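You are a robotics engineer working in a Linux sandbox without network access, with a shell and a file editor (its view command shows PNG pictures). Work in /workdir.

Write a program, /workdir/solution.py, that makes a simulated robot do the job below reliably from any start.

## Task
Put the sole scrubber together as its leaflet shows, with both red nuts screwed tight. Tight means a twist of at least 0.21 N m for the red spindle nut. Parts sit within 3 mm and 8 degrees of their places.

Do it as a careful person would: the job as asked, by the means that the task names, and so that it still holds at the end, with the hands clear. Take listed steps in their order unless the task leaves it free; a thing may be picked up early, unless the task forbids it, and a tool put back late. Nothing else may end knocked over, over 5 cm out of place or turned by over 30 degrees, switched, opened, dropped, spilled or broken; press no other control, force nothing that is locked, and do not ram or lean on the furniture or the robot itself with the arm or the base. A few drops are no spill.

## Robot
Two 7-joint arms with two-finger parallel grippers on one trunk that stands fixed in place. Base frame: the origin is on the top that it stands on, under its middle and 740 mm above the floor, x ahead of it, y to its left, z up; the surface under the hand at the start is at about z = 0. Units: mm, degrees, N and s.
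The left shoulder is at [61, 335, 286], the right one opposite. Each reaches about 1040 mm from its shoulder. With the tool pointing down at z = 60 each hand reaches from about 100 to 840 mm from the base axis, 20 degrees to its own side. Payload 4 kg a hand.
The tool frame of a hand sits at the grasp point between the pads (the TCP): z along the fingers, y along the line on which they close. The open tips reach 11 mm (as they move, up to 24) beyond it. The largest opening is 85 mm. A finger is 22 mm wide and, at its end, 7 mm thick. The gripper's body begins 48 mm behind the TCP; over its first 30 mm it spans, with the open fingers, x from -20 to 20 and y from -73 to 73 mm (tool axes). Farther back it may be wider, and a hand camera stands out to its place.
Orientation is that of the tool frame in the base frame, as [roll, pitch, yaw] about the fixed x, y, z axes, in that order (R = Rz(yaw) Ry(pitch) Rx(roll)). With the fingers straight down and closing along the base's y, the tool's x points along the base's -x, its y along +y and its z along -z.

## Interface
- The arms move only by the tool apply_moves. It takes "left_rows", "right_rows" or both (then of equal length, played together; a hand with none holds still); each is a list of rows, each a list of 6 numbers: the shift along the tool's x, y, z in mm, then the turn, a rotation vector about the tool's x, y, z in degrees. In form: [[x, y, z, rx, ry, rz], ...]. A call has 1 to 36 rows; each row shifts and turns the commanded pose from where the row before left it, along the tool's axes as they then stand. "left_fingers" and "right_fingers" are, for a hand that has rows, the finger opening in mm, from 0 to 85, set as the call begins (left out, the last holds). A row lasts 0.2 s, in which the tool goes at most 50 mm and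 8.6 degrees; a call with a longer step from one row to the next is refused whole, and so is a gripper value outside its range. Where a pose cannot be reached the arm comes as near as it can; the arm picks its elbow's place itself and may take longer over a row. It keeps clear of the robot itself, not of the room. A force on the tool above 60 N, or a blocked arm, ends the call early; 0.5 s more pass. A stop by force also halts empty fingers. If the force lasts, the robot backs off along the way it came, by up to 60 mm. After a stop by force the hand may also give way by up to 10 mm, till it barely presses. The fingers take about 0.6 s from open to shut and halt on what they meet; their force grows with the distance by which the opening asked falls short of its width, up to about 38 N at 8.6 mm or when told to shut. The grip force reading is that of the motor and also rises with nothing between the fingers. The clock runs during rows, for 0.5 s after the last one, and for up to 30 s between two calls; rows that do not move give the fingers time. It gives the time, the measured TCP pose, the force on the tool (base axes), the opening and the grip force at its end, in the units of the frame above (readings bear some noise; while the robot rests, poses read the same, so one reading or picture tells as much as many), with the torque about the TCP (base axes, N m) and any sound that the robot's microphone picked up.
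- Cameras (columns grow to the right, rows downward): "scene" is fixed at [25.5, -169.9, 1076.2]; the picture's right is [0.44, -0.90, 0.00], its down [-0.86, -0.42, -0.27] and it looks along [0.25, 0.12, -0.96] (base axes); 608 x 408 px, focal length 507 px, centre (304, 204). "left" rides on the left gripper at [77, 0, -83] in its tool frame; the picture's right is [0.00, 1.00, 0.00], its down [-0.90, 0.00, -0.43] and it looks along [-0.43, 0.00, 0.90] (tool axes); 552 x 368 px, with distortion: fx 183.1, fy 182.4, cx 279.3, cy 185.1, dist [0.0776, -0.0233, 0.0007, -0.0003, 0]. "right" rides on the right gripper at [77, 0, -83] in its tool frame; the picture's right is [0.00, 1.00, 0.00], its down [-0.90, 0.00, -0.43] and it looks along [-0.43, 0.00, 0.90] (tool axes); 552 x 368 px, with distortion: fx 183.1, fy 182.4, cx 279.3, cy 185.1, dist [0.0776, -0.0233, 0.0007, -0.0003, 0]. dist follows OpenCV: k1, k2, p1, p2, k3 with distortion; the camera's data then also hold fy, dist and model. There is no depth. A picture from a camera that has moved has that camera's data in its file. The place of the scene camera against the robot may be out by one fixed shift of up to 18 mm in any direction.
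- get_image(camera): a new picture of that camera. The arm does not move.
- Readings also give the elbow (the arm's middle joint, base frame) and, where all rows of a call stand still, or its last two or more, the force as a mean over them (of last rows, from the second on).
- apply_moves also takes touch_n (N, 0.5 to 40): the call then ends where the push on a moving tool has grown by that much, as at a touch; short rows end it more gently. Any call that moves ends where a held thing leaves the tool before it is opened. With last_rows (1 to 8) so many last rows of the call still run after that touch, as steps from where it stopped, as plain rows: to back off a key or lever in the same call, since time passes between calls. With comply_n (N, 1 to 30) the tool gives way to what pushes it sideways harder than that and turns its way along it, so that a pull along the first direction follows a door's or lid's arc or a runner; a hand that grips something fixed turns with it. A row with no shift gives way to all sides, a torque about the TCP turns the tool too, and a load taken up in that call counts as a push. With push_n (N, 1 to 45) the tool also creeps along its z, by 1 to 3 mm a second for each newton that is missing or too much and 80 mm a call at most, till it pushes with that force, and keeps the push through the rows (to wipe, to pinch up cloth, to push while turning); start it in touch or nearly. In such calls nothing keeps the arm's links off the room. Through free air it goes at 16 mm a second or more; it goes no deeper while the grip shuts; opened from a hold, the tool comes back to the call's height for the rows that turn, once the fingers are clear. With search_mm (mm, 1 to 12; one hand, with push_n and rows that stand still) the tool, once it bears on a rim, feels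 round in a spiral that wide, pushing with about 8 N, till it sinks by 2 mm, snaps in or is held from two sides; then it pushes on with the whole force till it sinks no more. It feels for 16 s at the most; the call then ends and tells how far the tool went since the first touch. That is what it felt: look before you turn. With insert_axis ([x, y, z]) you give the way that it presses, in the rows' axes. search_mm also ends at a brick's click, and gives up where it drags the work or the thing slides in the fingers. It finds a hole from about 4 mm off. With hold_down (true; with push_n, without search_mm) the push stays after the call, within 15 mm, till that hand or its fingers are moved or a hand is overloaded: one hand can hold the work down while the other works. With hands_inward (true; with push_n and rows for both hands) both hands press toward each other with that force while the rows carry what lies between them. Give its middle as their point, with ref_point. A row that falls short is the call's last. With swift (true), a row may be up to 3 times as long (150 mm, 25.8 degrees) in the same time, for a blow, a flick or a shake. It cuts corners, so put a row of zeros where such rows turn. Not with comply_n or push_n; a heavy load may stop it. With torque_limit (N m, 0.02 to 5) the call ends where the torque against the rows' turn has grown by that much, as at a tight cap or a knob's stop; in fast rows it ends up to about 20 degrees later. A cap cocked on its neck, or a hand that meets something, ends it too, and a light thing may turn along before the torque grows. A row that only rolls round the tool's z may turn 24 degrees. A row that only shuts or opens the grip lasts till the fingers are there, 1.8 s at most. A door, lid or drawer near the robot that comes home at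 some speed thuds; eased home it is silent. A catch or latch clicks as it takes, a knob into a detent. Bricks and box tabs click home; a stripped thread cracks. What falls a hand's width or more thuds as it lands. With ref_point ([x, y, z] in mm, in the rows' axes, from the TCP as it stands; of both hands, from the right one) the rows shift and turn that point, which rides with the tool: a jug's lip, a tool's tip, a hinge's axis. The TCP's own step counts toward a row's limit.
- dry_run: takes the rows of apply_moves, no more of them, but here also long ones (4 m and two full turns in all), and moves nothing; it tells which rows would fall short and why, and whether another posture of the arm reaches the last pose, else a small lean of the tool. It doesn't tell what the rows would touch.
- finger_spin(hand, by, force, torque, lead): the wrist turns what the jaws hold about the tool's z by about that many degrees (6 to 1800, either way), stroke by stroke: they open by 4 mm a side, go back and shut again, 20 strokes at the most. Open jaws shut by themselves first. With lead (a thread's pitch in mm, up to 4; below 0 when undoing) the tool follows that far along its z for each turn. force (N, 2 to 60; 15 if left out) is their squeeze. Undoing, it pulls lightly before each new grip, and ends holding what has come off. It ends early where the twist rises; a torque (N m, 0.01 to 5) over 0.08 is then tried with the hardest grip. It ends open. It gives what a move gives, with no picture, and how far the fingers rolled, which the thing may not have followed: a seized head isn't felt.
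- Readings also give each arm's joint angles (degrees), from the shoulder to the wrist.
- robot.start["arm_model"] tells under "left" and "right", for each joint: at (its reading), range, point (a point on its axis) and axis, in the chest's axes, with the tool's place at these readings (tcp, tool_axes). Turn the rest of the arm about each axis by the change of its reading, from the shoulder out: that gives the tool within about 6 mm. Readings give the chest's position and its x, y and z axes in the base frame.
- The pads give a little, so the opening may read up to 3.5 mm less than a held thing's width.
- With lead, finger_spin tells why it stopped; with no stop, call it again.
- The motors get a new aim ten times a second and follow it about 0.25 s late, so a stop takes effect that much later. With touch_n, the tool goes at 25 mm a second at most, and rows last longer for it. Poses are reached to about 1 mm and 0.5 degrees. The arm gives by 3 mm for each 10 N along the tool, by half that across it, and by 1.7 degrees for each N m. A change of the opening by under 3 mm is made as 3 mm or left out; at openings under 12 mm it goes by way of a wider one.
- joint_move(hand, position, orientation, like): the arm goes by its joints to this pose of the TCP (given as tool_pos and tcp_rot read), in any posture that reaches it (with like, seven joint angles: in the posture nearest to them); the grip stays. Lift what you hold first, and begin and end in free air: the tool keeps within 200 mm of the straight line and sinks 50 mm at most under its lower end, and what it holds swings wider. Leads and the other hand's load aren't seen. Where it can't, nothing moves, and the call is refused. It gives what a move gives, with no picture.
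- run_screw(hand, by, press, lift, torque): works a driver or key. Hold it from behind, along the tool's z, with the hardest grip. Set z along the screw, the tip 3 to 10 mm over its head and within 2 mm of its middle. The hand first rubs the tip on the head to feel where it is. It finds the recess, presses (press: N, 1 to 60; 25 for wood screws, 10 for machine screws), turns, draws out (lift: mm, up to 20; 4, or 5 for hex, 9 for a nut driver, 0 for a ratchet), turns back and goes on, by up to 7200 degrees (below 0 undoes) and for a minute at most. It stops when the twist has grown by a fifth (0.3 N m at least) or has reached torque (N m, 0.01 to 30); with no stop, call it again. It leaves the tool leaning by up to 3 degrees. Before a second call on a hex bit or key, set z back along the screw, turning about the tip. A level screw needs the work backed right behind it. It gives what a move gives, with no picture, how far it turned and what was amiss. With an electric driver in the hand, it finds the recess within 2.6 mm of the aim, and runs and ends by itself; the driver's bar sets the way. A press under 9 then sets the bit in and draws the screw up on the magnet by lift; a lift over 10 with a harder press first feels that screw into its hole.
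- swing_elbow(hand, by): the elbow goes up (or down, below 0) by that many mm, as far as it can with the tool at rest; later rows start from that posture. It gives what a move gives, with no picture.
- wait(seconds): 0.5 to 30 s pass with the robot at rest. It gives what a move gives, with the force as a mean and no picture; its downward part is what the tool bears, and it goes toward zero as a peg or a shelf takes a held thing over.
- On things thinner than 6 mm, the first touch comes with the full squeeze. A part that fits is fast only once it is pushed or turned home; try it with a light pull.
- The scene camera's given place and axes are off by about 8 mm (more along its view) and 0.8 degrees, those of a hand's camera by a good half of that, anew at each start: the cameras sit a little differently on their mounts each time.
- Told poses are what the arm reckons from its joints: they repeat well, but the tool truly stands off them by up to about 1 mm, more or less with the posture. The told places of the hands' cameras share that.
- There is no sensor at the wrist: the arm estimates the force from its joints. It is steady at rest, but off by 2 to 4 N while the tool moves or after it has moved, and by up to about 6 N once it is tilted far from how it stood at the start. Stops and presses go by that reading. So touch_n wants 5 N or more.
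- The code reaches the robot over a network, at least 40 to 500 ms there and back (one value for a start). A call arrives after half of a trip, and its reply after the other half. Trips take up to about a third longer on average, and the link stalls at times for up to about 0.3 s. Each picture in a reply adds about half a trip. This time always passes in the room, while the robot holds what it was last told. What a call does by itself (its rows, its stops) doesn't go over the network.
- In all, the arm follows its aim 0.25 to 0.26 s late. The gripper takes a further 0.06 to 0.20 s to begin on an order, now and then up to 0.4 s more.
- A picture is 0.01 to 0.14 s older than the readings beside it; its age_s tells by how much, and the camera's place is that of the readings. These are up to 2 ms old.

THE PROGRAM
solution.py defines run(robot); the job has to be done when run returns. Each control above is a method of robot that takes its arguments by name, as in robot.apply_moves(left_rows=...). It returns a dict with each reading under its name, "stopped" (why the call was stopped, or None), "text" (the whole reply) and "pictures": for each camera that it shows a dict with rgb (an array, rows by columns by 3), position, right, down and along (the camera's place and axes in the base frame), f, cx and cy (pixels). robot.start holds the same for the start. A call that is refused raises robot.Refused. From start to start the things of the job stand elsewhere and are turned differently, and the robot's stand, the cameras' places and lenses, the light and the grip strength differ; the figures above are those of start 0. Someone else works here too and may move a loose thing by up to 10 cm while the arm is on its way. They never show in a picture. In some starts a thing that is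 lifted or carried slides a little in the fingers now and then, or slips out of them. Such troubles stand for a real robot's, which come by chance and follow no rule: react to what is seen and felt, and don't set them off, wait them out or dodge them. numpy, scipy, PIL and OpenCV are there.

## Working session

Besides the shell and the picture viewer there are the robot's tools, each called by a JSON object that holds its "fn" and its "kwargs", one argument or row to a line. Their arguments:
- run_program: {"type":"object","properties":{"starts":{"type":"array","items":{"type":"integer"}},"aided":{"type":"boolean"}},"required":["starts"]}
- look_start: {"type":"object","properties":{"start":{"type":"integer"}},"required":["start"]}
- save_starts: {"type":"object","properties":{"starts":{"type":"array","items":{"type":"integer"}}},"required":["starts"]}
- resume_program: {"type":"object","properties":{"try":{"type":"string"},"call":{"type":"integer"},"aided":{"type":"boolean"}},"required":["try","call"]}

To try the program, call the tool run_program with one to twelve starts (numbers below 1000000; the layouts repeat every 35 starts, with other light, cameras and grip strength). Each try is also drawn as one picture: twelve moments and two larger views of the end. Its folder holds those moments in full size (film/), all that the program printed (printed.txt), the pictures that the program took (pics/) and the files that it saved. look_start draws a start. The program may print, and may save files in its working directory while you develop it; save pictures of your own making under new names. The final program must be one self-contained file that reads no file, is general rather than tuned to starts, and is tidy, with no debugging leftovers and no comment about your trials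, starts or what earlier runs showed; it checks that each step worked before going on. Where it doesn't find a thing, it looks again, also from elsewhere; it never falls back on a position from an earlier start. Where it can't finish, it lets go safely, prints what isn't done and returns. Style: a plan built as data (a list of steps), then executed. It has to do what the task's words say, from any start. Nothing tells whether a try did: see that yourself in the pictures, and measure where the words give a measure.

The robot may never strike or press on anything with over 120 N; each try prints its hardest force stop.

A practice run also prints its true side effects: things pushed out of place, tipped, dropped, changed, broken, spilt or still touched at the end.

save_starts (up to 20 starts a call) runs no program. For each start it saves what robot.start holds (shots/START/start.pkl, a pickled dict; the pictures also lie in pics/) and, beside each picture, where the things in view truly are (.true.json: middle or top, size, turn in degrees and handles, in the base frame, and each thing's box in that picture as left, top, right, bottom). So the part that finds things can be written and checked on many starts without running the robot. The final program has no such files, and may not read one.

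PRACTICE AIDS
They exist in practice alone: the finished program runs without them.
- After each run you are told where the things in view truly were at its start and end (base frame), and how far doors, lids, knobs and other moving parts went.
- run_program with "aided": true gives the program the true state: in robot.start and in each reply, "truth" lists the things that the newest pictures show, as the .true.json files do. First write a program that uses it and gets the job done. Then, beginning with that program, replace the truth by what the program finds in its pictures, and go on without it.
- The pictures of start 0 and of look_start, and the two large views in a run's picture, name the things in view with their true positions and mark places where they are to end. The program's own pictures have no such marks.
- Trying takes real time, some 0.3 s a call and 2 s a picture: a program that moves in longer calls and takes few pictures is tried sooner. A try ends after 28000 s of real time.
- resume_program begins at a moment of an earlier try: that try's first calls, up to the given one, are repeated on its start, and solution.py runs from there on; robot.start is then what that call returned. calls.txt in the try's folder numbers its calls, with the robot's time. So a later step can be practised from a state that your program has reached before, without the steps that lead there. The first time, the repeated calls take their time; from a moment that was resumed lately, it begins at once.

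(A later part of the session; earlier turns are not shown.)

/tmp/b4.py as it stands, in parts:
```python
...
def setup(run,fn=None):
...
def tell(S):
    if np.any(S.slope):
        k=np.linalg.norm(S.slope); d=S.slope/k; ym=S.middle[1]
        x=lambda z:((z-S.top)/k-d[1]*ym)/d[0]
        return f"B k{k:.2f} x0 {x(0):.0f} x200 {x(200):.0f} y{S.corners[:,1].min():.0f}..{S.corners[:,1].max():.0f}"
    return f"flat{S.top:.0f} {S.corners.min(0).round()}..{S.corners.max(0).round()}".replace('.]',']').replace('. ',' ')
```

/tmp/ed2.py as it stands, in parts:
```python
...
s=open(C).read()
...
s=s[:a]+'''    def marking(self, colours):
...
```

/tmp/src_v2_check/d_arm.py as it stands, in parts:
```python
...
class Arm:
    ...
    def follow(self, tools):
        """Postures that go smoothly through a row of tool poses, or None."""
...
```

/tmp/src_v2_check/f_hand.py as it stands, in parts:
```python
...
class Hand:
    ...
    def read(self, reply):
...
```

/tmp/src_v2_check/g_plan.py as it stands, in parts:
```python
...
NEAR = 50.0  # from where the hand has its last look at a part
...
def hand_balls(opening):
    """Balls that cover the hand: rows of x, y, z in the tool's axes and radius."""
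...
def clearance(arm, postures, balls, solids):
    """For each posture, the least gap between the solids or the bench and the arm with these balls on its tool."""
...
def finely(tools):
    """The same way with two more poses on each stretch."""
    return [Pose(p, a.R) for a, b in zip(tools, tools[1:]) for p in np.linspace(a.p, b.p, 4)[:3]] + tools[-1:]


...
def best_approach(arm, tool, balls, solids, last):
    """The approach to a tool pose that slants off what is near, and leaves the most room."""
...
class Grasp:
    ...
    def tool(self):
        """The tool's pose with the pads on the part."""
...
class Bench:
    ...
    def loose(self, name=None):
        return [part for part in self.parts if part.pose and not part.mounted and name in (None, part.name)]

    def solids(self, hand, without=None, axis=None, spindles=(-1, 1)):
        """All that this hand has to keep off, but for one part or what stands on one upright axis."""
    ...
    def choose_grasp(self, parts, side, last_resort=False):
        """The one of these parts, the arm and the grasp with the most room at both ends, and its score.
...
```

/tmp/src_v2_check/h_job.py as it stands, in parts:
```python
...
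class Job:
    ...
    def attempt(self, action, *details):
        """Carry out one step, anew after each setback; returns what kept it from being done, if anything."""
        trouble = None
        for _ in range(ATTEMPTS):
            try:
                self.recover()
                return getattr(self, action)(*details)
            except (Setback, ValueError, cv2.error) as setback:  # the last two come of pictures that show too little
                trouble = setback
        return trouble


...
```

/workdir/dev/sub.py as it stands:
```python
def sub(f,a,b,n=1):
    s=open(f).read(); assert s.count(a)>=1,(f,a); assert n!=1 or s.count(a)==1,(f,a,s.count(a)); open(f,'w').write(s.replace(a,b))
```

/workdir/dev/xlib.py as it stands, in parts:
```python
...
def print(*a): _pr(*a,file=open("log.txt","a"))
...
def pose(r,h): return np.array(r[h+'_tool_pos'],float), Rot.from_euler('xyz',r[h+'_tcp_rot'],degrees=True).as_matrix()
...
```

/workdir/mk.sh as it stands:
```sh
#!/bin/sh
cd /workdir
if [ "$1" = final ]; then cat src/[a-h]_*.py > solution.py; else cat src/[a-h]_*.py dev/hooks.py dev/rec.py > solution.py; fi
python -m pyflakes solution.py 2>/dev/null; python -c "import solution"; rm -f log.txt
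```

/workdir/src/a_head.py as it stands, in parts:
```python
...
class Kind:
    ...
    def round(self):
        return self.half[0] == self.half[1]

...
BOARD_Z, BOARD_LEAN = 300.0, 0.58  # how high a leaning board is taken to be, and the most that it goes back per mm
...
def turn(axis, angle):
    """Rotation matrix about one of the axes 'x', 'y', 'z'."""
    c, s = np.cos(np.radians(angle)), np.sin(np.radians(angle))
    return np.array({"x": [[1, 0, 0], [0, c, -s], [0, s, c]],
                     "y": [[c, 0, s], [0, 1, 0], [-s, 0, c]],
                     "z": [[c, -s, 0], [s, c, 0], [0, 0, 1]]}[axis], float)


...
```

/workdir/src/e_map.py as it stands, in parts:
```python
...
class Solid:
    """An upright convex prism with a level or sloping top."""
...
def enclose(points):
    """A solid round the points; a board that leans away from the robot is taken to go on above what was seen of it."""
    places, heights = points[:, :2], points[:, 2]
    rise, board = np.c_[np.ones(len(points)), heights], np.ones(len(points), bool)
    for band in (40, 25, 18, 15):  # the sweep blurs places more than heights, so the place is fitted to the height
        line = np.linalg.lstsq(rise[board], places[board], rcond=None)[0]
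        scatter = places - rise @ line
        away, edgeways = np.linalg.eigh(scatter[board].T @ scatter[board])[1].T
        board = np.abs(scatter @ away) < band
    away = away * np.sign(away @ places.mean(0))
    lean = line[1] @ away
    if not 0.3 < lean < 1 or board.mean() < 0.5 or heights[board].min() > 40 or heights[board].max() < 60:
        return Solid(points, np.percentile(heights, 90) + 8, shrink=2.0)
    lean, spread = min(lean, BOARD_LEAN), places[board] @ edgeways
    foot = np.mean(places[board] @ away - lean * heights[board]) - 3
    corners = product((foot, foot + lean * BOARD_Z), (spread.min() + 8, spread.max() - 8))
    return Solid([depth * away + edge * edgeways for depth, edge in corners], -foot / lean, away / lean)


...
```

```bash
cd /workdir; cat > /tmp/ed.py <<'E'
exec(open('dev/sub.py').read())
sub('src/e_map.py','''    lean, spread = min(lean, BOARD_LEAN), places[board] @ edgeways
    foot = np.mean(places[board] @ away - lean * heights[board]) - 3
    corners = product((foot, foot + lean * BOARD_Z), (spread.min() + 8, spread.max() - 8))
''','''    lean, spread = min(lean, BOARD_LEAN), np.sort(places[board] @ edgeways)[15:-15]  # less the blur round its edges
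    foot = np.mean(places[board] @ away - lean * heights[board]) - 3
    corners = product((foot, foot + lean * BOARD_Z), (spread[0] + 3, spread[-1] - 3))
''')
E
python /tmp/ed.py; cat > /tmp/b8.py <<'E'
exec(open('/tmp/b4.py').read())
def trueboard(x0,y0,y1,yaw=0):
    d=turn('z',yaw)[:2,0]; e=turn('z',yaw)[:2,1]; c=np.array([x0,(y0+y1)/2])
    f=c@d
    return Solid([c+a*d+b*(y1-y0)/2*e for a in (0,153) for b in (-1,1)],-f/0.577,d/0.577)
TB=[trueboard(486,-280,140),trueboard(486,286,700)]
for run in ('047_start158','043_start88','040_start123'):
  for fn in (enclose_old,None):
    job=setup(run,fn); b=job.bench
    print(run,[tell(s) for s in b.others if np.any(s.slope)][:2])
    part=next(p for p in b.loose('white ring') if p.pose.p[0]>600)
    for p in b.parts:
        if p is not part and p.name not in('white ring','guard','nut'): p.pose=None
    for lr in (False,True):
        g,sc=b.choose_grasp([part],1,last_resort=lr)
        if g:
            way=best_approach(g.hand.arm,g.tool(),hand_balls(g.opening),b.solids(g.hand,part),NEAR)
            print('  ',lr,g.hand.name,g.yaw,g.lean,g.spare,round(sc),'true gaps',clearance(g.hand.arm,g.hand.arm.follow(finely(way)),hand_balls(g.opening),TB).round()); break
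E
python /tmp/b8.py
```

```text
047_start158 ['B k1.66 x0 477 x200 598 y-291..152', 'B k1.67 x0 480 x200 599 y264..671']
   False left 135 0 16.0 -41 true gaps [27.  9.  0.  0.  0. -1. -1. -1. -1. -1.]
047_start158 ['B k1.72 x0 479 x200 595 y-289..149', 'B k1.82 x0 484 x200 593 y279..669']
   False left 225 10 16.0 -27 true gaps [16. 16. 13. 11.  9.  4.  4.  5.  3.  4.]
043_start88 ['B k1.57 x0 474 x200 602 y-287..155', 'B k1.53 x0 477 x200 608 y276..492']
   False left 150 0 16.0 -32 true gaps [29. 18.  7.  0.  0.  0.  0.  0.  0.  0.]
043_start88 ['B k1.72 x0 479 x200 595 y-285..145', 'B k1.80 x0 482 x200 593 y282..481']
   False left 145 0 16.0 -20 true gaps [27. 13.  7.  2.  2.  2.  2.  2.  2.  2.]
040_start123 ['B k1.60 x0 479 x200 604 y-291..155', 'B k1.40 x0 470 x200 613 y522..673']
   False left 215 10 8.0 -48 true gaps [46. 30. 17.  3.  2.  2.  2.  4.  5.  5.]
040_start123 ['B k1.72 x0 481 x200 597 y-290..149', 'B k1.77 x0 481 x200 594 y538..669']
   False left 30 0 16.0 -23 true gaps [41. 28. 18. 11.  5. -1. -1. -1. -1. -1.]
```

```bash
cd /workdir; ./mk.sh final; python /tmp/unused.py; awk 'length>124' solution.py; cp solution.py /tmp/final_v3.py; rm -rf /tmp/src_v3; cp -r src /tmp/src_v3; sed -n '/^def enclose/,/^def find_walls/p' solution.py
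```

```text
def run
def survey
def tighten
def enclose(points):
    """A solid round the points; a board that leans away from the robot is taken to go on above what was seen of it."""
    places, heights = points[:, :2], points[:, 2]
    rise, board = np.c_[np.ones(len(points)), heights], np.ones(len(points), bool)
    for band in (40, 25, 18, 15):  # the sweep blurs places more than heights, so the place is fitted to the height
        line = np.linalg.lstsq(rise[board], places[board], rcond=None)[0]
        scatter = places - rise @ line
        away, edgeways = np.linalg.eigh(scatter[board].T @ scatter[board])[1].T
        board = np.abs(scatter @ away) < band
    away = away * np.sign(away @ places.mean(0))
    lean = line[1] @ away
    if not 0.3 < lean < 1 or board.mean() < 0.5 or heights[board].min() > 40 or heights[board].max() < 60:
        return Solid(points, np.percentile(heights, 90) + 8, shrink=2.0)
    lean, spread = min(lean, BOARD_LEAN), np.sort(places[board] @ edgeways)[15:-15]  # less the blur round its edges
    foot = np.mean(places[board] @ away - lean * heights[board]) - 3
    corners = product((foot, foot + lean * BOARD_Z), (spread[0] + 3, spread[-1] - 3))
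    return Solid([depth * away + edge * edgeways for depth, edge in corners], -foot / lean, away / lean)


def find_walls(marks, inside):
```

{"fn": "run_program", "kwargs": {
  "starts": [384,368,416,360,372,379,358,392,390,387,383,359]
}}

```text
start 384: the program ran to its end; ended at 1429 s after 730 calls; force stops 0; side effects: none; picture: runs/050_start384/film.png
truly, at the start (base frame, mm): black brush ring middle [223.0, 243.0, 9.0], turned -152.0 degrees; blue brush ring middle [426.0, 419.0, 9.0], turned 164.0 degrees; white brush ring middle [555.0, 311.0, 9.0], turned -12.0 degrees; flange middle [247.0, 156.0, 5.0], turned 105.0 degrees; flange middle [372.0, 296.0, 5.0], turned -95.0 degrees; splash guard middle [151.0, 3.0, 31.0], turned 175.0 degrees; black brush ring middle [443.0, -360.0, 9.0], turned 122.0 degrees; blue brush ring middle [556.0, -262.0, 9.0], turned 109.0 degrees; white brush ring middle [253.0, -222.0, 9.0], turned 91.0 degrees; flange middle [178.0, -149.0, 5.0], turned -84.0 degrees; flange middle [48.0, -164.0, 5.0], turned 158.0 degrees; splash guard middle [305.0, -291.0, 31.0], turned 84.0 degrees; flat sole brush middle [224.0, 35.0, 16.0], turned 1.0 degrees; red spindle nut middle [154.0, 160.0, 7.0], turned 180.0 degrees; red spindle nut middle [421.0, -225.0, 7.0], turned -63.0 degrees; worn stud middle [362.0, 470.0, 133.0], turned -90.0 degrees
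truly, at the end (base frame, mm): black brush ring middle [378.0, 110.0, 74.0], turned 179.0 degrees; blue brush ring middle [378.0, 110.0, 92.0], turned 179.0 degrees; white brush ring middle [378.0, 110.0, 110.0], turned 89.0 degrees; flange middle [378.0, -51.0, 123.0], turned 90.0 degrees; splash guard middle [378.0, -105.0, 81.0], turned -90.0 degrees; black brush ring middle [378.0, -50.0, 74.0], turned -179.0 degrees; blue brush ring middle [378.0, -50.0, 92.0], turned 180.0 degrees; white brush ring middle [378.0, -51.0, 110.0], turned 90.0 degrees; flange middle [378.0, 110.0, 123.0], turned 0.0 degrees; splash guard middle [377.0, 164.0, 81.0], turned 90.0 degrees; flat sole brush middle [377.0, 30.0, 66.0], turned -90.0 degrees; red spindle nut middle [378.0, 110.0, 135.0], turned 114.0 degrees; red spindle nut middle [378.0, -50.0, 135.0], turned -100.0 degrees
The sole scrubber is put together and both nuts are tight.

start 368: the program ran to its end; ended at 1720 s after 800 calls; force stops 0; side effects: none; picture: runs/050_start368/film.png
truly, at the start (base frame, mm): black brush ring middle [274.0, 168.0, 9.0], turned 36.0 degrees; blue brush ring middle [373.0, 263.0, 9.0], turned -64.0 degrees; white brush ring middle [619.0, 219.0, 9.0], turned -47.0 degrees; flange middle [228.0, -37.0, 5.0], turned -25.0 degrees; flange middle [169.0, 165.0, 5.0], turned -112.0 degrees; splash guard middle [144.0, 242.0, 31.0], turned -63.0 degrees; black brush ring middle [415.0, -321.0, 9.0], turned 46.0 degrees; blue brush ring middle [572.0, -430.0, 9.0], turned 20.0 degrees; white brush ring middle [318.0, -269.0, 9.0], turned 124.0 degrees; flange middle [218.0, -257.0, 5.0], turned 64.0 degrees; flange middle [379.0, -462.0, 5.0],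 turned -96.0 degrees; splash guard middle [195.0, -452.0, 31.0], turned 82.0 degrees; flat sole brush middle [126.0, -220.0, 16.0], turned 174.0 degrees; red spindle nut middle [143.0, 28.0, 7.0], turned -123.0 degrees; red spindle nut middle [214.0, -384.0, 7.0], turned 158.0 degrees; scrubber leaflet middle [582.0, -70.0, 133.0], turned -90.0 degrees
truly, at the end (base frame, mm): black brush ring middle [378.0, -150.0, 74.0], turned -1.0 degrees; blue brush ring middle [378.0, 10.0, 92.0], turned -90.0 degrees; white brush ring middle [378.0, 10.0, 110.0], turned 89.0 degrees; splash guard middle [378.0, 65.0, 81.0], turned 90.0 degrees; black brush ring middle [378.0, 9.0, 74.0], turned 90.0 degrees; blue brush ring middle [378.0, -150.0, 92.0], turned 90.0 degrees; white brush ring middle [378.0, -150.0, 110.0], turned 179.0 degrees; flange middle [378.0, -151.0, 123.0], turned 89.0 degrees; flange middle [378.0, 10.0, 123.0], turned -90.0 degrees; splash guard middle [378.0, -205.0, 81.0], turned 90.0 degrees; flat sole brush middle [378.0, -70.0, 66.0], turned 90.0 degrees; red spindle nut middle [378.0, -150.0, 135.0], turned 140.0 degrees; red spindle nut middle [378.0, 10.0, 135.0], turned 149.0 degrees
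The sole scrubber is put together and both nuts are tight.

start 416: the program ran to its end; ended at 1755 s after 793 calls; force stops 0; side effects: none; picture: runs/050_start416/film.png
truly, at the start (base frame, mm): black brush ring middle [92.0, -52.0, 9.0], turned 17.0 degrees; blue brush ring middle [449.0, 20.0, 9.0], turned -137.0 degrees; white brush ring middle [332.0, -111.0, 9.0], turned -174.0 degrees; flange middle [277.0, -252.0, 5.0], turned -12.0 degrees; flange middle [430.0, -89.0, 5.0], turned -111.0 degrees; splash guard middle [194.0, -238.0, 31.0], turned 3.0 degrees; black brush ring middle [573.0, -713.0, 9.0], turned 118.0 degrees; blue brush ring middle [503.0, -610.0, 9.0], turned -110.0 degrees; white brush ring middle [172.0, -631.0, 9.0], turned 107.0 degrees; flange middle [411.0, -559.0, 5.0], turned 171.0 degrees; flange middle [126.0, -466.0, 5.0], turned -134.0 degrees; splash guard middle [297.0, -538.0, 31.0], turned -102.0 degrees; flat sole brush middle [246.0, -359.0, 16.0], turned 69.0 degrees; red spindle nut middle [259.0, -136.0, 7.0], turned -119.0 degrees; red spindle nut middle [273.0, -460.0, 7.0], turned -150.0 degrees; worn stud middle [412.0, 120.0, 133.0], turned -90.0 degrees
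truly, at the end (base frame, mm): black brush ring middle [428.0, -240.0, 74.0], turned -89.0 degrees; blue brush ring middle [428.0, -240.0, 92.0], turned 0.0 degrees; white brush ring middle [428.0, -400.0, 110.0], turned 90.0 degrees; splash guard middle [429.0, -186.0, 81.0], turned 90.0 degrees; black brush ring middle [428.0, -400.0, 74.0], turned 90.0 degrees; blue brush ring middle [428.0, -400.0, 92.0], turned -90.0 degrees; white brush ring middle [428.0, -241.0, 110.0], turned -90.0 degrees; flange middle [428.0, -400.0, 123.0], turned 90.0 degrees; flange middle [427.0, -240.0, 123.0], turned -90.0 degrees; splash guard middle [427.0, -455.0, 81.0], turned -90.0 degrees; flat sole brush middle [428.0, -320.0, 66.0], turned 89.0 degrees; red spindle nut middle [428.0, -400.0, 135.0], turned 133.0 degrees; red spindle nut middle [428.0, -240.0, 135.0], turned -167.0 degrees
The sole scrubber is put together and both nuts are tight.

start 360: the program ran to its end; ended at 1629 s after 763 calls; force stops 0; side effects: none; picture: runs/050_start360/film.png
truly, at the start (base frame, mm): blue brush ring middle [386.0, 194.0, 9.0], turned 97.0 degrees; white brush ring middle [447.0, 297.0, 9.0], turned 62.0 degrees; flange middle [274.0, 13.0, 5.0], turned -59.0 degrees; flange middle [178.0, 70.0, 5.0], turned 61.0 degrees; splash guard middle [625.0, 269.0, 31.0], turned -96.0 degrees; black brush ring middle [623.0, -275.0, 9.0], turned 53.0 degrees; blue brush ring middle [419.0, -247.0, 9.0], turned 130.0 degrees; white brush ring middle [587.0, -431.0, 9.0], turned -124.0 degrees; flange middle [300.0, -195.0, 5.0], turned -115.0 degrees; flange middle [237.0, -333.0, 5.0], turned 158.0 degrees; splash guard middle [423.0, -369.0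, 31.0], turned 7.0 degrees; flat sole brush middle [188.0, -217.0, 16.0], turned 63.0 degrees; red spindle nut middle [300.0, 138.0, 7.0], turned 169.0 degrees; red spindle nut middle [232.0, -72.0, 7.0], turned -117.0 degrees; scrubber leaflet middle [627.0, 3.0, 133.0], turned -93.0 degrees; worn stud middle [412.0, 420.0, 133.0], turned -90.0 degrees
truly, at the end (base frame, mm): black brush ring middle [428.0, 60.0, 74.0], turned -91.0 degrees; blue brush ring middle [428.0, -100.0, 92.0], turned 90.0 degrees; white brush ring middle [428.0, -100.0, 110.0], turned 0.0 degrees; splash guard middle [429.0, 115.0, 81.0], turned -90.0 degrees; black brush ring middle [428.0, -100.0, 74.0], turned -179.0 degrees; blue brush ring middle [428.0, 60.0, 92.0], turned -179.0 degrees; white brush ring middle [428.0, 60.0, 110.0], turned -89.0 degrees; flange middle [428.0, -100.0, 123.0], turned -91.0 degrees; flange middle [428.0, 60.0, 123.0], turned 179.0 degrees; splash guard middle [428.0, -156.0, 81.0], turned 90.0 degrees; flat sole brush middle [427.0, -20.0, 66.0], turned 90.0 degrees; red spindle nut middle [428.0, -100.0, 135.0], turned 122.0 degrees; red spindle nut middle [428.0, 60.0, 135.0], turned -132.0 degrees
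The sole scrubber is put together and both nuts are tight.

start 372: the program ran to its end; ended at 1637 s after 767 calls; force stops 0; side effects: none; picture: runs/050_start372/film.png
truly, at the start (base frame, mm): black brush ring middle [355.0, 196.0, 9.0], turned -60.0 degrees; blue brush ring middle [647.0, 266.0, 9.0], turned 59.0 degrees; white brush ring middle [412.0, 299.0, 9.0], turned 105.0 degrees; flange middle [272.0, 212.0, 5.0], turned 144.0 degrees; flange middle [333.0, 297.0, 5.0], turned 22.0 degrees; splash guard middle [482.0, 216.0, 31.0], turned -88.0 degrees; black brush ring middle [156.0, -38.0, 9.0], turned -76.0 degrees; blue brush ring middle [634.0, -295.0, 9.0], turned -137.0 degrees; white brush ring middle [151.0, -151.0, 9.0], turned -81.0 degrees; flange middle [292.0, -126.0, 5.0], turned -49.0 degrees; flange middle [317.0, -341.0, 5.0], turned 9.0 degrees; splash guard middle [393.0, -268.0, 31.0], turned -105.0 degrees; flat sole brush middle [238.0, 72.0, 16.0], turned -34.0 degrees; red spindle nut middle [280.0, -50.0, 7.0], turned 20.0 degrees; red spindle nut middle [478.0, -237.0, 7.0], turned 48.0 degrees; worn stud middle [412.0, 420.0, 133.0], turned -90.0 degrees
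truly, at the end (base frame, mm): black brush ring middle [428.0, -100.0, 74.0], turned -90.0 degrees; blue brush ring middle [428.0, 60.0, 92.0], turned 180.0 degrees; white brush ring middle [428.0, 60.0, 110.0], turned 90.0 degrees; flange middle [428.0, 60.0, 123.0], turned -91.0 degrees; splash guard middle [428.0, 116.0, 81.0], turned -90.0 degrees; black brush ring middle [428.0, 60.0, 74.0], turned -1.0 degrees; blue brush ring middle [428.0, -100.0, 92.0], turned 0.0 degrees; white brush ring middle [428.0, -100.0, 110.0], turned -91.0 degrees; flange middle [428.0, -100.0, 123.0], turned 0.0 degrees; splash guard middle [428.0, -155.0, 81.0], turned -90.0 degrees; flat sole brush middle [427.0, -20.0, 66.0], turned -90.0 degrees; red spindle nut middle [428.0, -100.0, 135.0], turned -19.0 degrees; red spindle nut middle [428.0, 60.0, 135.0], turned 10.0 degrees
The sole scrubber is put together and both nuts are tight.

start 379: the program ran to its end; ended at 1495 s after 778 calls; force stops 0; side effects: none; picture: runs/050_start379/film.png
truly, at the start (base frame, mm): black brush ring middle [214.0, 112.0, 9.0], turned -174.0 degrees; blue brush ring middle [345.0, 297.0, 9.0], turned 114.0 degrees; white brush ring middle [610.0, 320.0, 9.0], turned -3.0 degrees; flange middle [458.0, 244.0, 5.0], turned -133.0 degrees; flange middle [142.0, 245.0, 5.0], turned -129.0 degrees; splash guard middle [277.0, 199.0, 31.0], turned 169.0 degrees; black brush ring middle [462.0, -298.0, 9.0], turned -85.0 degrees; blue brush ring middle [384.0, -201.0, 9.0], turned -175.0 degrees; white brush ring middle [625.0, -262.0, 9.0], turned -47.0 degrees; flange middle [275.0, -229.0, 5.0], turned -75.0 degrees; flange middle [497.0, -197.0, 5.0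], turned 96.0 degrees; splash guard middle [364.0, -332.0, 31.0], turned -102.0 degrees; flat sole brush middle [253.0, -136.0, 16.0], turned -51.0 degrees; red spindle nut middle [130.0, 125.0, 7.0], turned -140.0 degrees; red spindle nut middle [256.0, 48.0, 7.0], turned -91.0 degrees; scrubber leaflet middle [625.0, 59.0, 133.0], turned -92.0 degrees
truly, at the end (base frame, mm): black brush ring middle [428.0, -50.0, 74.0], turned -179.0 degrees; blue brush ring middle [428.0, -50.0, 92.0], turned 90.0 degrees; white brush ring middle [428.0, 110.0, 110.0], turned 90.0 degrees; flange middle [428.0, 110.0, 123.0], turned -90.0 degrees; splash guard middle [428.0, 165.0, 81.0], turned 90.0 degrees; black brush ring middle [428.0, 110.0, 74.0], turned 0.0 degrees; blue brush ring middle [428.0, 110.0, 92.0], turned 179.0 degrees; white brush ring middle [428.0, -50.0, 110.0], turned 89.0 degrees; flange middle [428.0, -50.0, 123.0], turned -91.0 degrees; splash guard middle [428.0, -105.0, 81.0], turned -90.0 degrees; flat sole brush middle [427.0, 29.0, 66.0], turned 90.0 degrees; red spindle nut middle [428.0, 110.0, 135.0], turned 158.0 degrees; red spindle nut middle [428.0, -50.0, 135.0], turned -153.0 degrees
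The sole scrubber is put together and both nuts are tight.

start 358: the program ran to its end; ended at 1766 s after 832 calls; force stops 0; side effects: none; picture: runs/050_start358/film.png
truly, at the start (base frame, mm): black brush ring middle [281.0, 151.0, 9.0], turned -160.0 degrees; blue brush ring middle [417.0, 260.0, 9.0], turned -51.0 degrees; white brush ring middle [142.0, 73.0, 9.0], turned -106.0 degrees; flange middle [194.0, -247.0, 5.0], turned 165.0 degrees; flange middle [205.0, -173.0, 5.0], turned 116.0 degrees; splash guard middle [424.0, 76.0, 31.0], turned 61.0 degrees; black brush ring middle [423.0, -408.0, 9.0], turned -23.0 degrees; blue brush ring middle [183.0, -350.0, 9.0], turned -55.0 degrees; white brush ring middle [527.0, -447.0, 9.0], turned -40.0 degrees; flange middle [276.0, -324.0, 5.0], turned 137.0 degrees; splash guard middle [306.0, -432.0, 31.0], turned -7.0 degrees; flat sole brush middle [199.0, -57.0, 16.0], turned -26.0 degrees; red spindle nut middle [311.0, 53.0, 7.0], turned -170.0 degrees; scrubber leaflet middle [582.0, -170.0, 133.0], turned -90.0 degrees; worn stud middle [362.0, 270.0, 133.0], turned -90.0 degrees; worn stud middle [310.0, 270.0, 133.0], turned -90.0 degrees
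truly, at the end (base frame, mm): black brush ring middle [378.0, -250.0, 74.0], turned 91.0 degrees; blue brush ring middle [378.0, -90.0, 92.0], turned -91.0 degrees; white brush ring middle [378.0, -90.0, 110.0], turned 180.0 degrees; splash guard middle [377.0, -305.0, 81.0], turned 90.0 degrees; black brush ring middle [378.0, -90.0, 74.0], turned -3.0 degrees; blue brush ring middle [378.0, -250.0, 92.0], turned 1.0 degrees; white brush ring middle [378.0, -251.0, 110.0], turned 0.0 degrees; flange middle [378.0, -250.0, 123.0], turned 90.0 degrees; flange middle [378.0, -90.0, 123.0], turned -91.0 degrees; splash guard middle [378.0, -36.0, 81.0], turned 90.0 degrees; flat sole brush middle [378.0, -171.0, 66.0], turned 90.0 degrees; red spindle nut middle [378.0, -250.0, 135.0], turned 123.0 degrees; red spindle nut middle [378.0, -90.0, 135.0], turned 86.0 degrees
The sole scrubber is put together and both nuts are tight.

start 392: the program ran to its end; ended at 1442 s after 749 calls; force stops 0; side effects: none; picture: runs/050_start392/film.png
truly, at the start (base frame, mm): black brush ring middle [567.0, 179.0, 9.0], turned -83.0 degrees; blue brush ring middle [359.0, 210.0, 9.0], turned -108.0 degrees; white brush ring middle [450.0, 164.0, 9.0], turned -82.0 degrees; flange middle [464.0, 290.0, 5.0], turned 86.0 degrees; flange middle [238.0, 182.0, 5.0], turned 101.0 degrees; splash guard middle [356.0, 83.0, 31.0], turned 139.0 degrees; black brush ring middle [535.0, -418.0, 9.0], turned 43.0 degrees; blue brush ring middle [213.0, -306.0, 9.0], turned 0.0 degrees; white brush ring middle [253.0, -54.0, 9.0], turned 8.0 degrees; flange middle [188.0, -214.0, 5.0], turned 39.0 degrees; flange middle [150.0, -139.0, 5.0], turned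 -170.0 degrees; splash guard middle [348.0, -375.0, 31.0], turned 8.0 degrees; flat sole brush middle [212.0, 59.0, 16.0], turned 78.0 degrees; red spindle nut middle [175.0, 154.0, 7.0], turned -30.0 degrees; red spindle nut middle [276.0, -448.0, 7.0], turned -50.0 degrees; worn stud middle [412.0, 320.0, 133.0], turned -90.0 degrees
truly, at the end (base frame, mm): black brush ring middle [428.0, -41.0, 74.0], turned 0.0 degrees; blue brush ring middle [428.0, -40.0, 92.0], turned -90.0 degrees; white brush ring middle [428.0, -40.0, 110.0], turned -90.0 degrees; flange middle [428.0, -41.0, 123.0], turned 90.0 degrees; splash guard middle [428.0, -255.0, 81.0], turned 90.0 degrees; black brush ring middle [428.0, -200.0, 74.0], turned 90.0 degrees; blue brush ring middle [428.0, -200.0, 92.0], turned 0.0 degrees; white brush ring middle [428.0, -201.0, 110.0], turned 0.0 degrees; flange middle [428.0, -200.0, 123.0], turned 90.0 degrees; splash guard middle [427.0, 15.0, 81.0], turned 90.0 degrees; flat sole brush middle [427.0, -120.0, 66.0], turned 90.0 degrees; red spindle nut middle [428.0, -200.0, 135.0], turned -127.0 degrees; red spindle nut middle [428.0, -40.0, 135.0], turned -25.0 degrees
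The sole scrubber is put together and both nuts are tight.

start 390: the program ran to its end; ended at 1610 s after 754 calls; force stops 0; side effects: none; picture: runs/050_start390/film.png
truly, at the start (base frame, mm): black brush ring middle [182.0, 241.0, 9.0], turned -170.0 degrees; blue brush ring middle [484.0, 227.0, 9.0], turned -71.0 degrees; white brush ring middle [596.0, 267.0, 9.0], turned 70.0 degrees; flange middle [297.0, 103.0, 5.0], turned -16.0 degrees; flange middle [203.0, 149.0, 5.0], turned 117.0 degrees; splash guard middle [356.0, 211.0, 31.0], turned 108.0 degrees; black brush ring middle [424.0, -215.0, 9.0], turned 10.0 degrees; blue brush ring middle [508.0, -404.0, 9.0], turned 42.0 degrees; white brush ring middle [335.0, -290.0, 9.0], turned 76.0 degrees; flange middle [226.0, -175.0, 5.0], turned -141.0 degrees; flange middle [438.0, -310.0, 5.0], turned -155.0 degrees; splash guard middle [146.0, -182.0, 31.0], turned 180.0 degrees; flat sole brush middle [245.0, -46.0, 16.0], turned -95.0 degrees; red spindle nut middle [281.0, 271.0, 7.0], turned -44.0 degrees; red spindle nut middle [406.0, -417.0, 7.0], turned 176.0 degrees; scrubber leaflet middle [632.0, -20.0, 133.0], turned -90.0 degrees
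truly, at the end (base frame, mm): black brush ring middle [428.0, 60.0, 74.0], turned 179.0 degrees; blue brush ring middle [428.0, 60.0, 92.0], turned -90.0 degrees; white brush ring middle [428.0, -100.0, 110.0], turned 180.0 degrees; splash guard middle [428.0, -155.0, 81.0], turned 90.0 degrees; black brush ring middle [428.0, -101.0, 74.0], turned 0.0 degrees; blue brush ring middle [428.0, -100.0, 92.0], turned 90.0 degrees; white brush ring middle [428.0, 59.0, 110.0], turned 90.0 degrees; flange middle [428.0, -100.0, 123.0], turned -90.0 degrees; flange middle [428.0, 60.0, 123.0], turned -90.0 degrees; splash guard middle [428.0, 115.0, 81.0], turned -90.0 degrees; flat sole brush middle [428.0, -20.0, 66.0], turned -90.0 degrees; red spindle nut middle [428.0, -100.0, 135.0], turned -107.0 degrees; red spindle nut middle [428.0, 60.0, 135.0], turned -8.0 degrees
The sole scrubber is put together and both nuts are tight.

start 387: the program ran to its end; ended at 1609 s after 795 calls; force stops 0; side effects: none; picture: runs/050_start387/film.png
truly, at the start (base frame, mm): black brush ring middle [117.0, 142.0, 9.0], turned 104.0 degrees; blue brush ring middle [326.0, 242.0, 9.0], turned -3.0 degrees; white brush ring middle [434.0, 320.0, 9.0], turned 105.0 degrees; flange middle [216.0, 59.0, 5.0], turned -108.0 degrees; flange middle [92.0, 47.0, 5.0], turned 37.0 degrees; splash guard middle [289.0, 368.0, 31.0], turned -2.0 degrees; black brush ring middle [413.0, -267.0, 9.0], turned 55.0 degrees; blue brush ring middle [356.0, -163.0, 9.0], turned 13.0 degrees; white brush ring middle [222.0, -188.0, 9.0], turned 164.0 degrees; flange middle [435.0, -166.0, 5.0], turned 92.0 degrees; flange middle [256.0, -325.0, 5.0], turned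 -77.0 degrees; splash guard middle [141.0, -61.0, 31.0], turned 140.0 degrees; flat sole brush middle [247.0, -96.0, 16.0], turned 77.0 degrees; red spindle nut middle [188.0, 144.0, 7.0], turned 41.0 degrees; red spindle nut middle [562.0, -257.0, 7.0], turned -156.0 degrees; scrubber leaflet middle [570.0, 28.0, 133.0], turned -91.0 degrees
truly, at the end (base frame, mm): black brush ring middle [378.0, 110.0, 74.0], turned 90.0 degrees; blue brush ring middle [378.0, -50.0, 92.0], turned 0.0 degrees; white brush ring middle [378.0, 110.0, 110.0], turned 86.0 degrees; flange middle [378.0, -50.0, 123.0], turned 89.0 degrees; splash guard middle [378.0, 165.0, 81.0], turned -90.0 degrees; black brush ring middle [378.0, -50.0, 74.0], turned 91.0 degrees; blue brush ring middle [378.0, 110.0, 92.0], turned 90.0 degrees; white brush ring middle [378.0, -50.0, 110.0], turned 180.0 degrees; flange middle [378.0, 110.0, 123.0], turned 90.0 degrees; splash guard middle [378.0, -105.0, 81.0], turned -90.0 degrees; flat sole brush middle [378.0, 30.0, 66.0], turned 90.0 degrees; red spindle nut middle [378.0, -50.0, 135.0], turned -19.0 degrees; red spindle nut middle [378.0, 110.0, 135.0], turned -97.0 degrees
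The sole scrubber is put together and both nuts are tight.

start 383: the program ran to its end; ended at 1854 s after 898 calls; force stops 0; side effects: none; picture: runs/050_start383/film.png
truly, at the start (base frame, mm): black brush ring middle [49.0, 159.0, 9.0], turned 52.0 degrees; blue brush ring middle [257.0, 126.0, 9.0], turned 141.0 degrees; white brush ring middle [498.0, 231.0, 9.0], turned -170.0 degrees; flange middle [284.0, 224.0, 5.0], turned -156.0 degrees; flange middle [195.0, 21.0, 5.0], turned -83.0 degrees; splash guard middle [395.0, 218.0, 31.0], turned -112.0 degrees; black brush ring middle [147.0, -250.0, 9.0], turned -13.0 degrees; blue brush ring middle [351.0, -453.0, 9.0], turned -41.0 degrees; white brush ring middle [103.0, -117.0, 9.0], turned 36.0 degrees; flange middle [242.0, -211.0, 5.0], turned 169.0 degrees; flange middle [133.0, -25.0, 5.0], turned 9.0 degrees; splash guard middle [380.0, -377.0, 31.0], turned 88.0 degrees; flat sole brush middle [248.0, -77.0, 16.0], turned 6.0 degrees; red spindle nut middle [140.0, 59.0, 7.0], turned -104.0 degrees; red spindle nut middle [531.0, -314.0, 7.0], turned -86.0 degrees; scrubber leaflet middle [575.0, -51.0, 133.0], turned -87.0 degrees
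truly, at the end (base frame, mm): black brush ring middle [378.0, 10.0, 74.0], turned -179.0 degrees; blue brush ring middle [378.0, -150.0, 92.0], turned 90.0 degrees; white brush ring middle [378.0, -150.0, 110.0], turned -90.0 degrees; flange middle [378.0, 10.0, 123.0], turned 90.0 degrees; flange middle [378.0, -151.0, 123.0], turned -90.0 degrees; splash guard middle [378.0, 64.0, 81.0], turned -90.0 degrees; black brush ring middle [378.0, -150.0, 74.0], turned -89.0 degrees; blue brush ring middle [378.0, 10.0, 92.0], turned 1.0 degrees; white brush ring middle [378.0, 10.0, 110.0], turned 178.0 degrees; splash guard middle [377.0, -205.0, 81.0], turned 90.0 degrees; flat sole brush middle [377.0, -71.0, 66.0], turned 90.0 degrees; red spindle nut middle [378.0, -150.0, 135.0], turned 163.0 degrees; red spindle nut middle [378.0, 10.0, 135.0], turned -178.0 degrees
The sole scrubber is put together and both nuts are tight.

start 359: the program ran to its end; ended at 1758 s after 740 calls; force stops 0; side effects: none; picture: runs/050_start359/film.png
truly, at the start (base frame, mm): black brush ring middle [394.0, 141.0, 9.0], turned 82.0 degrees; blue brush ring middle [484.0, 136.0, 9.0], turned -87.0 degrees; white brush ring middle [562.0, 233.0, 9.0], turned -51.0 degrees; flange middle [421.0, 235.0, 5.0], turned -116.0 degrees; flange middle [186.0, 232.0, 5.0], turned -59.0 degrees; splash guard middle [311.0, 245.0, 31.0], turned -165.0 degrees; black brush ring middle [265.0, -339.0, 9.0], turned 180.0 degrees; blue brush ring middle [583.0, -354.0, 9.0], turned -125.0 degrees; white brush ring middle [252.0, -145.0, 9.0], turned -109.0 degrees; flange middle [166.0, -144.0, 5.0], turned 93.0 degrees; flange middle [315.0, -415.0, 5.0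], turned 160.0 degrees; splash guard middle [107.0, -210.0, 31.0], turned -80.0 degrees; flat sole brush middle [261.0, 31.0, 16.0], turned 95.0 degrees; red spindle nut middle [250.0, 160.0, 7.0], turned -98.0 degrees; red spindle nut middle [450.0, -431.0, 7.0], turned -86.0 degrees; worn stud middle [412.0, 370.0, 133.0], turned -90.0 degrees
truly, at the end (base frame, mm): black brush ring middle [428.0, -150.0, 74.0], turned 89.0 degrees; blue brush ring middle [428.0, 10.0, 92.0], turned -1.0 degrees; white brush ring middle [428.0, 10.0, 110.0], turned -180.0 degrees; flange middle [428.0, -150.0, 123.0], turned 180.0 degrees; splash guard middle [428.0, -204.0, 81.0], turned 90.0 degrees; black brush ring middle [428.0, 10.0, 74.0], turned -180.0 degrees; blue brush ring middle [428.0, -150.0, 92.0], turned -90.0 degrees; white brush ring middle [428.0, -150.0, 110.0], turned -91.0 degrees; flange middle [428.0, 10.0, 123.0], turned 180.0 degrees; splash guard middle [429.0, 65.0, 81.0], turned -90.0 degrees; flat sole brush middle [428.0, -70.0, 66.0], turned 90.0 degrees; red spindle nut middle [428.0, 10.0, 135.0], turned -172.0 degrees; red spindle nut middle [428.0, -150.0, 135.0], turned -101.0 degrees
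The sole scrubber is put together and both nuts are tight.
```

View /workdir/runs/050_start383/film.png

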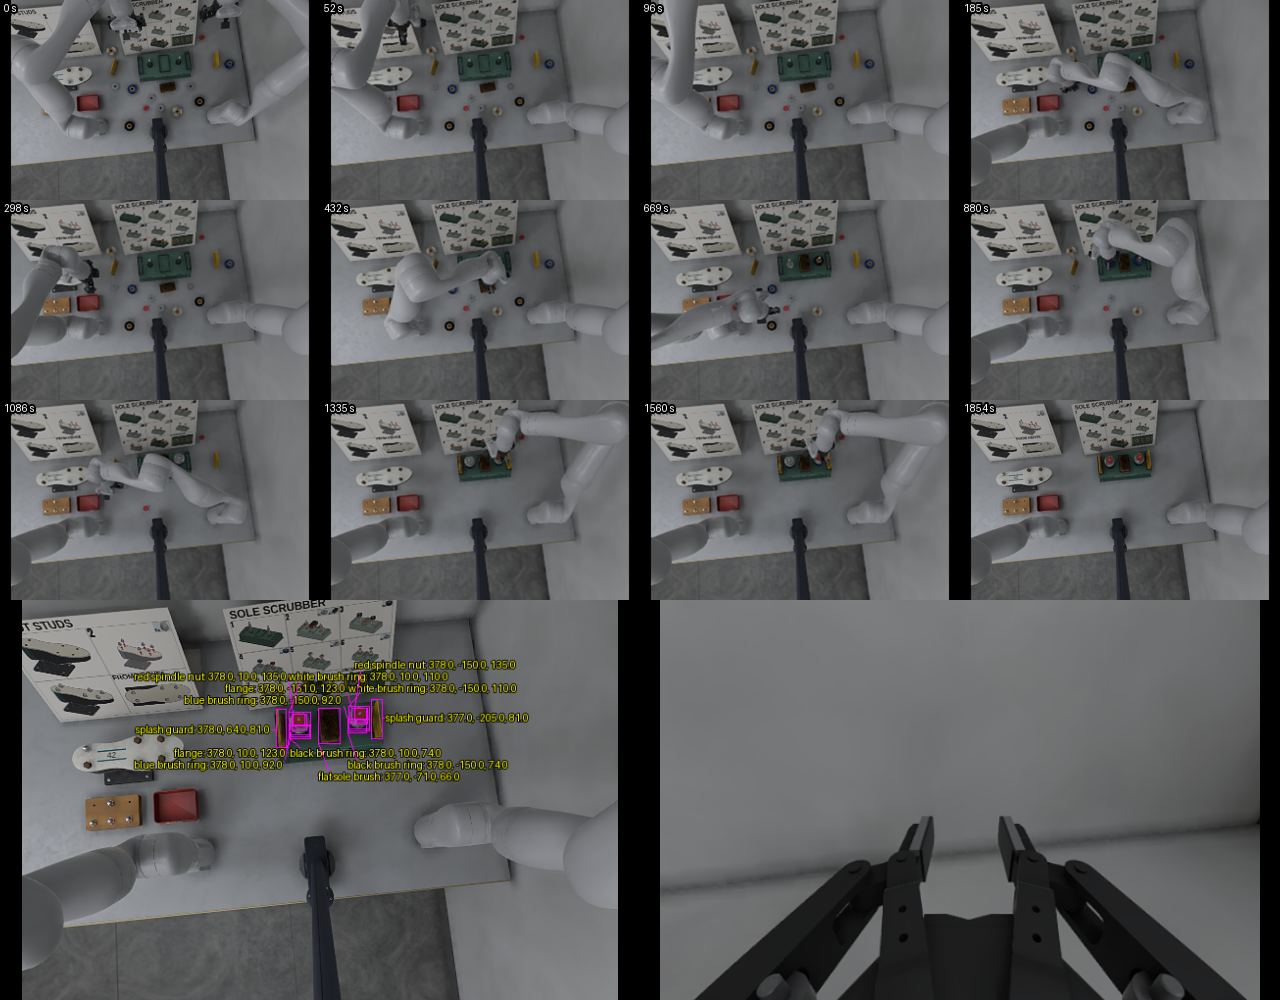

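```bash
cd /workdir; ls runs/050_start383; head -c 1500 runs/050_start383/calls.txt; echo; cat dev/dig2.sh; cat dev/calls.py
```

```text
calls.txt
film
film.png
pics
printed.txt
solution.py
1 2.0 s joint_move
2 4.1 s joint_move
3 8.0 s joint_move
4 8.1 s get_image
5 9.7 s joint_move
6 9.8 s get_image
7 14.7 s joint_move
8 14.8 s get_image
9 16.8 s joint_move
10 16.9 s get_image
11 19.9 s joint_move
12 20.0 s get_image
13 22.8 s joint_move
14 22.9 s get_image
15 24.4 s joint_move
16 24.5 s get_image
17 28.8 s joint_move
18 28.9 s get_image
19 34.9 s joint_move
20 40.8 s joint_move
21 43.1 s joint_move
22 45.4 s joint_move
23 45.5 s get_image
24 47.1 s joint_move
25 47.2 s get_image
26 52.1 s joint_move
27 52.2 s get_image
28 54.2 s joint_move
29 54.3 s get_image
30 57.3 s joint_move
31 57.4 s get_image
32 60.2 s joint_move
33 60.3 s get_image
34 61.9 s joint_move
35 62.0 s get_image
36 66.2 s joint_move
37 66.3 s get_image
38 69.9 s joint_move
39 70.1 s get_image
40 75.6 s joint_move
41 75.7 s get_image
42 77.5 s joint_move
43 77.6 s get_image
44 83.4 s joint_move
45 83.5 s get_image
46 88.7 s joint_move
47 88.8 s get_image
48 90.7 s joint_move
49 90.8 s get_image
50 96.5 s joint_move
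51 99.2 s joint_move
52 105.5 s joint_move
53 111.9 s joint_move
54 112.0 s get_image
55 117.8 s joint_move
56 117.8 s get_image
57 119.5 s joint_move
58 119.6 s get_image
59 125.6 s joint_move
60 125.7 s get_image
61 131.0 s joint_move
62 131.1 s get_image
63 132.8 s joint_move
64 132.9 s get_image
65 164.1 s apply_moves
66 169.2 s joint_move
67 174.1 s joint_move
68 174.2 s dry_run
69 175.4 s apply_moves
70 175.5 s get_image
71 180.2 s apply_moves
72 181.7 s apply_moves
73 181.8 s
#!/bin/sh
for d in "$@"; do echo "=== $d"; grep -E "DROP|DRAG|found|SETBACK|STOP stopped|^pick|REFUSED|^== " $d/log.txt | grep -v "slipped out" | sed 's/array//g; s/  */ /g; s/stopped.*hand)//; s/; the comm.*//' | awk '/^==/{k=$4 $5 $6; if(k==l)next; l=k} {print}' | cut -c1-${W:-150} | awk '{k=$0; gsub(/[0-9]/,"",k); if(k!=p)print; p=k}' | head -${N:-30}; done
import sys,pickle,numpy as np
np.set_printoptions(precision=1,suppress=True,linewidth=220)
d=sys.argv[1]; a=int(sys.argv[2]); b=int(sys.argv[3]); want=sys.argv[4:] 
last={}
def near(r,h):
    if h+'_tool_pos' in r: last[h]=np.array(r[h+'_tool_pos'])
    c=[t for t in r.get('truth',[]) if any(w in t['name'] for w in want)]
    c=sorted(c,key=lambda t:np.linalg.norm(t['centre']-last.get(h,np.zeros(3))))[:1]
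    return [(t['centre'],t['yaw'],t['tilt']) for t in c]
f=open(f'/workdir/runs/{d}/rec.pkl','rb'); n=0
while True:
    try: name,kw,r=pickle.load(f)
    except EOFError: break
    if a<=n<=b:
        h=kw.get('hand') or kw.get('camera') or ('left' if 'left_rows' in kw else 'right')
        if isinstance(r,str): print(n,name,h,'REFUSED',np.array(kw.get('position',[])),np.array(kw.get('like',[])))
        elif name=='dry_run': print(n,'dry_run',r['text'][:150])
        elif name=='get_image':
            print(n,'image',h,near(r,h))
        else:
            rows=kw.get(h+'_rows'); ex={k:v for k,v in kw.items() if not k.endswith('_rows') and k not in('hand','position','orientation','like')}
            print(n,f"t={r['clock']}",name[:5],h[0],len(rows) if rows else '',ex or '','p',np.array(r[h+'_tool_pos']),'r',np.array(r[h+'_tcp_rot']).round(),'w',r[h+'_width'],'g',r[h+'_grasp_force'],'F',np.array(r[h+'_force']),
                  ('q '+str(np.array(r[h+'_joint angles']).round())+(' goal '+str(np.array(kw['like']).round()) if r['stopped'] else '')) if name=='joint_move' else '',(r['stopped'] or '')[:70],near(r,h) or '')
    n+=1
```

```bash
cd /workdir; cat > /tmp/ed.py <<'E'
exec(open('dev/sub.py').read())
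sub('src/h_job.py','''                trouble = setback
''','''                trouble = setback
                print(f"Setback while trying to {action}: {setback}.")
''')
E
python /tmp/ed.py; ./mk.sh final; python /tmp/unused.py; awk 'length>124' solution.py; cp solution.py /tmp/final_v4.py; rm -rf /tmp/src_v4; cp -r src /tmp/src_v4; diff /tmp/final_v3.py solution.py; grep -nE "open\(|pickle|import |truth|dbg" solution.py
```

```text
def run
def survey
def tighten
1867a1868
>                 print(f"Setback while trying to {action}: {setback}.")
8:from contextlib import suppress
9:from dataclasses import dataclass, field
10:from functools import cache, cached_property
11:from itertools import product
13:import cv2
14:import numpy as np
15:from scipy import ndimage
16:from scipy.optimize import least_squares
17:from scipy.spatial.transform import Rotation
```

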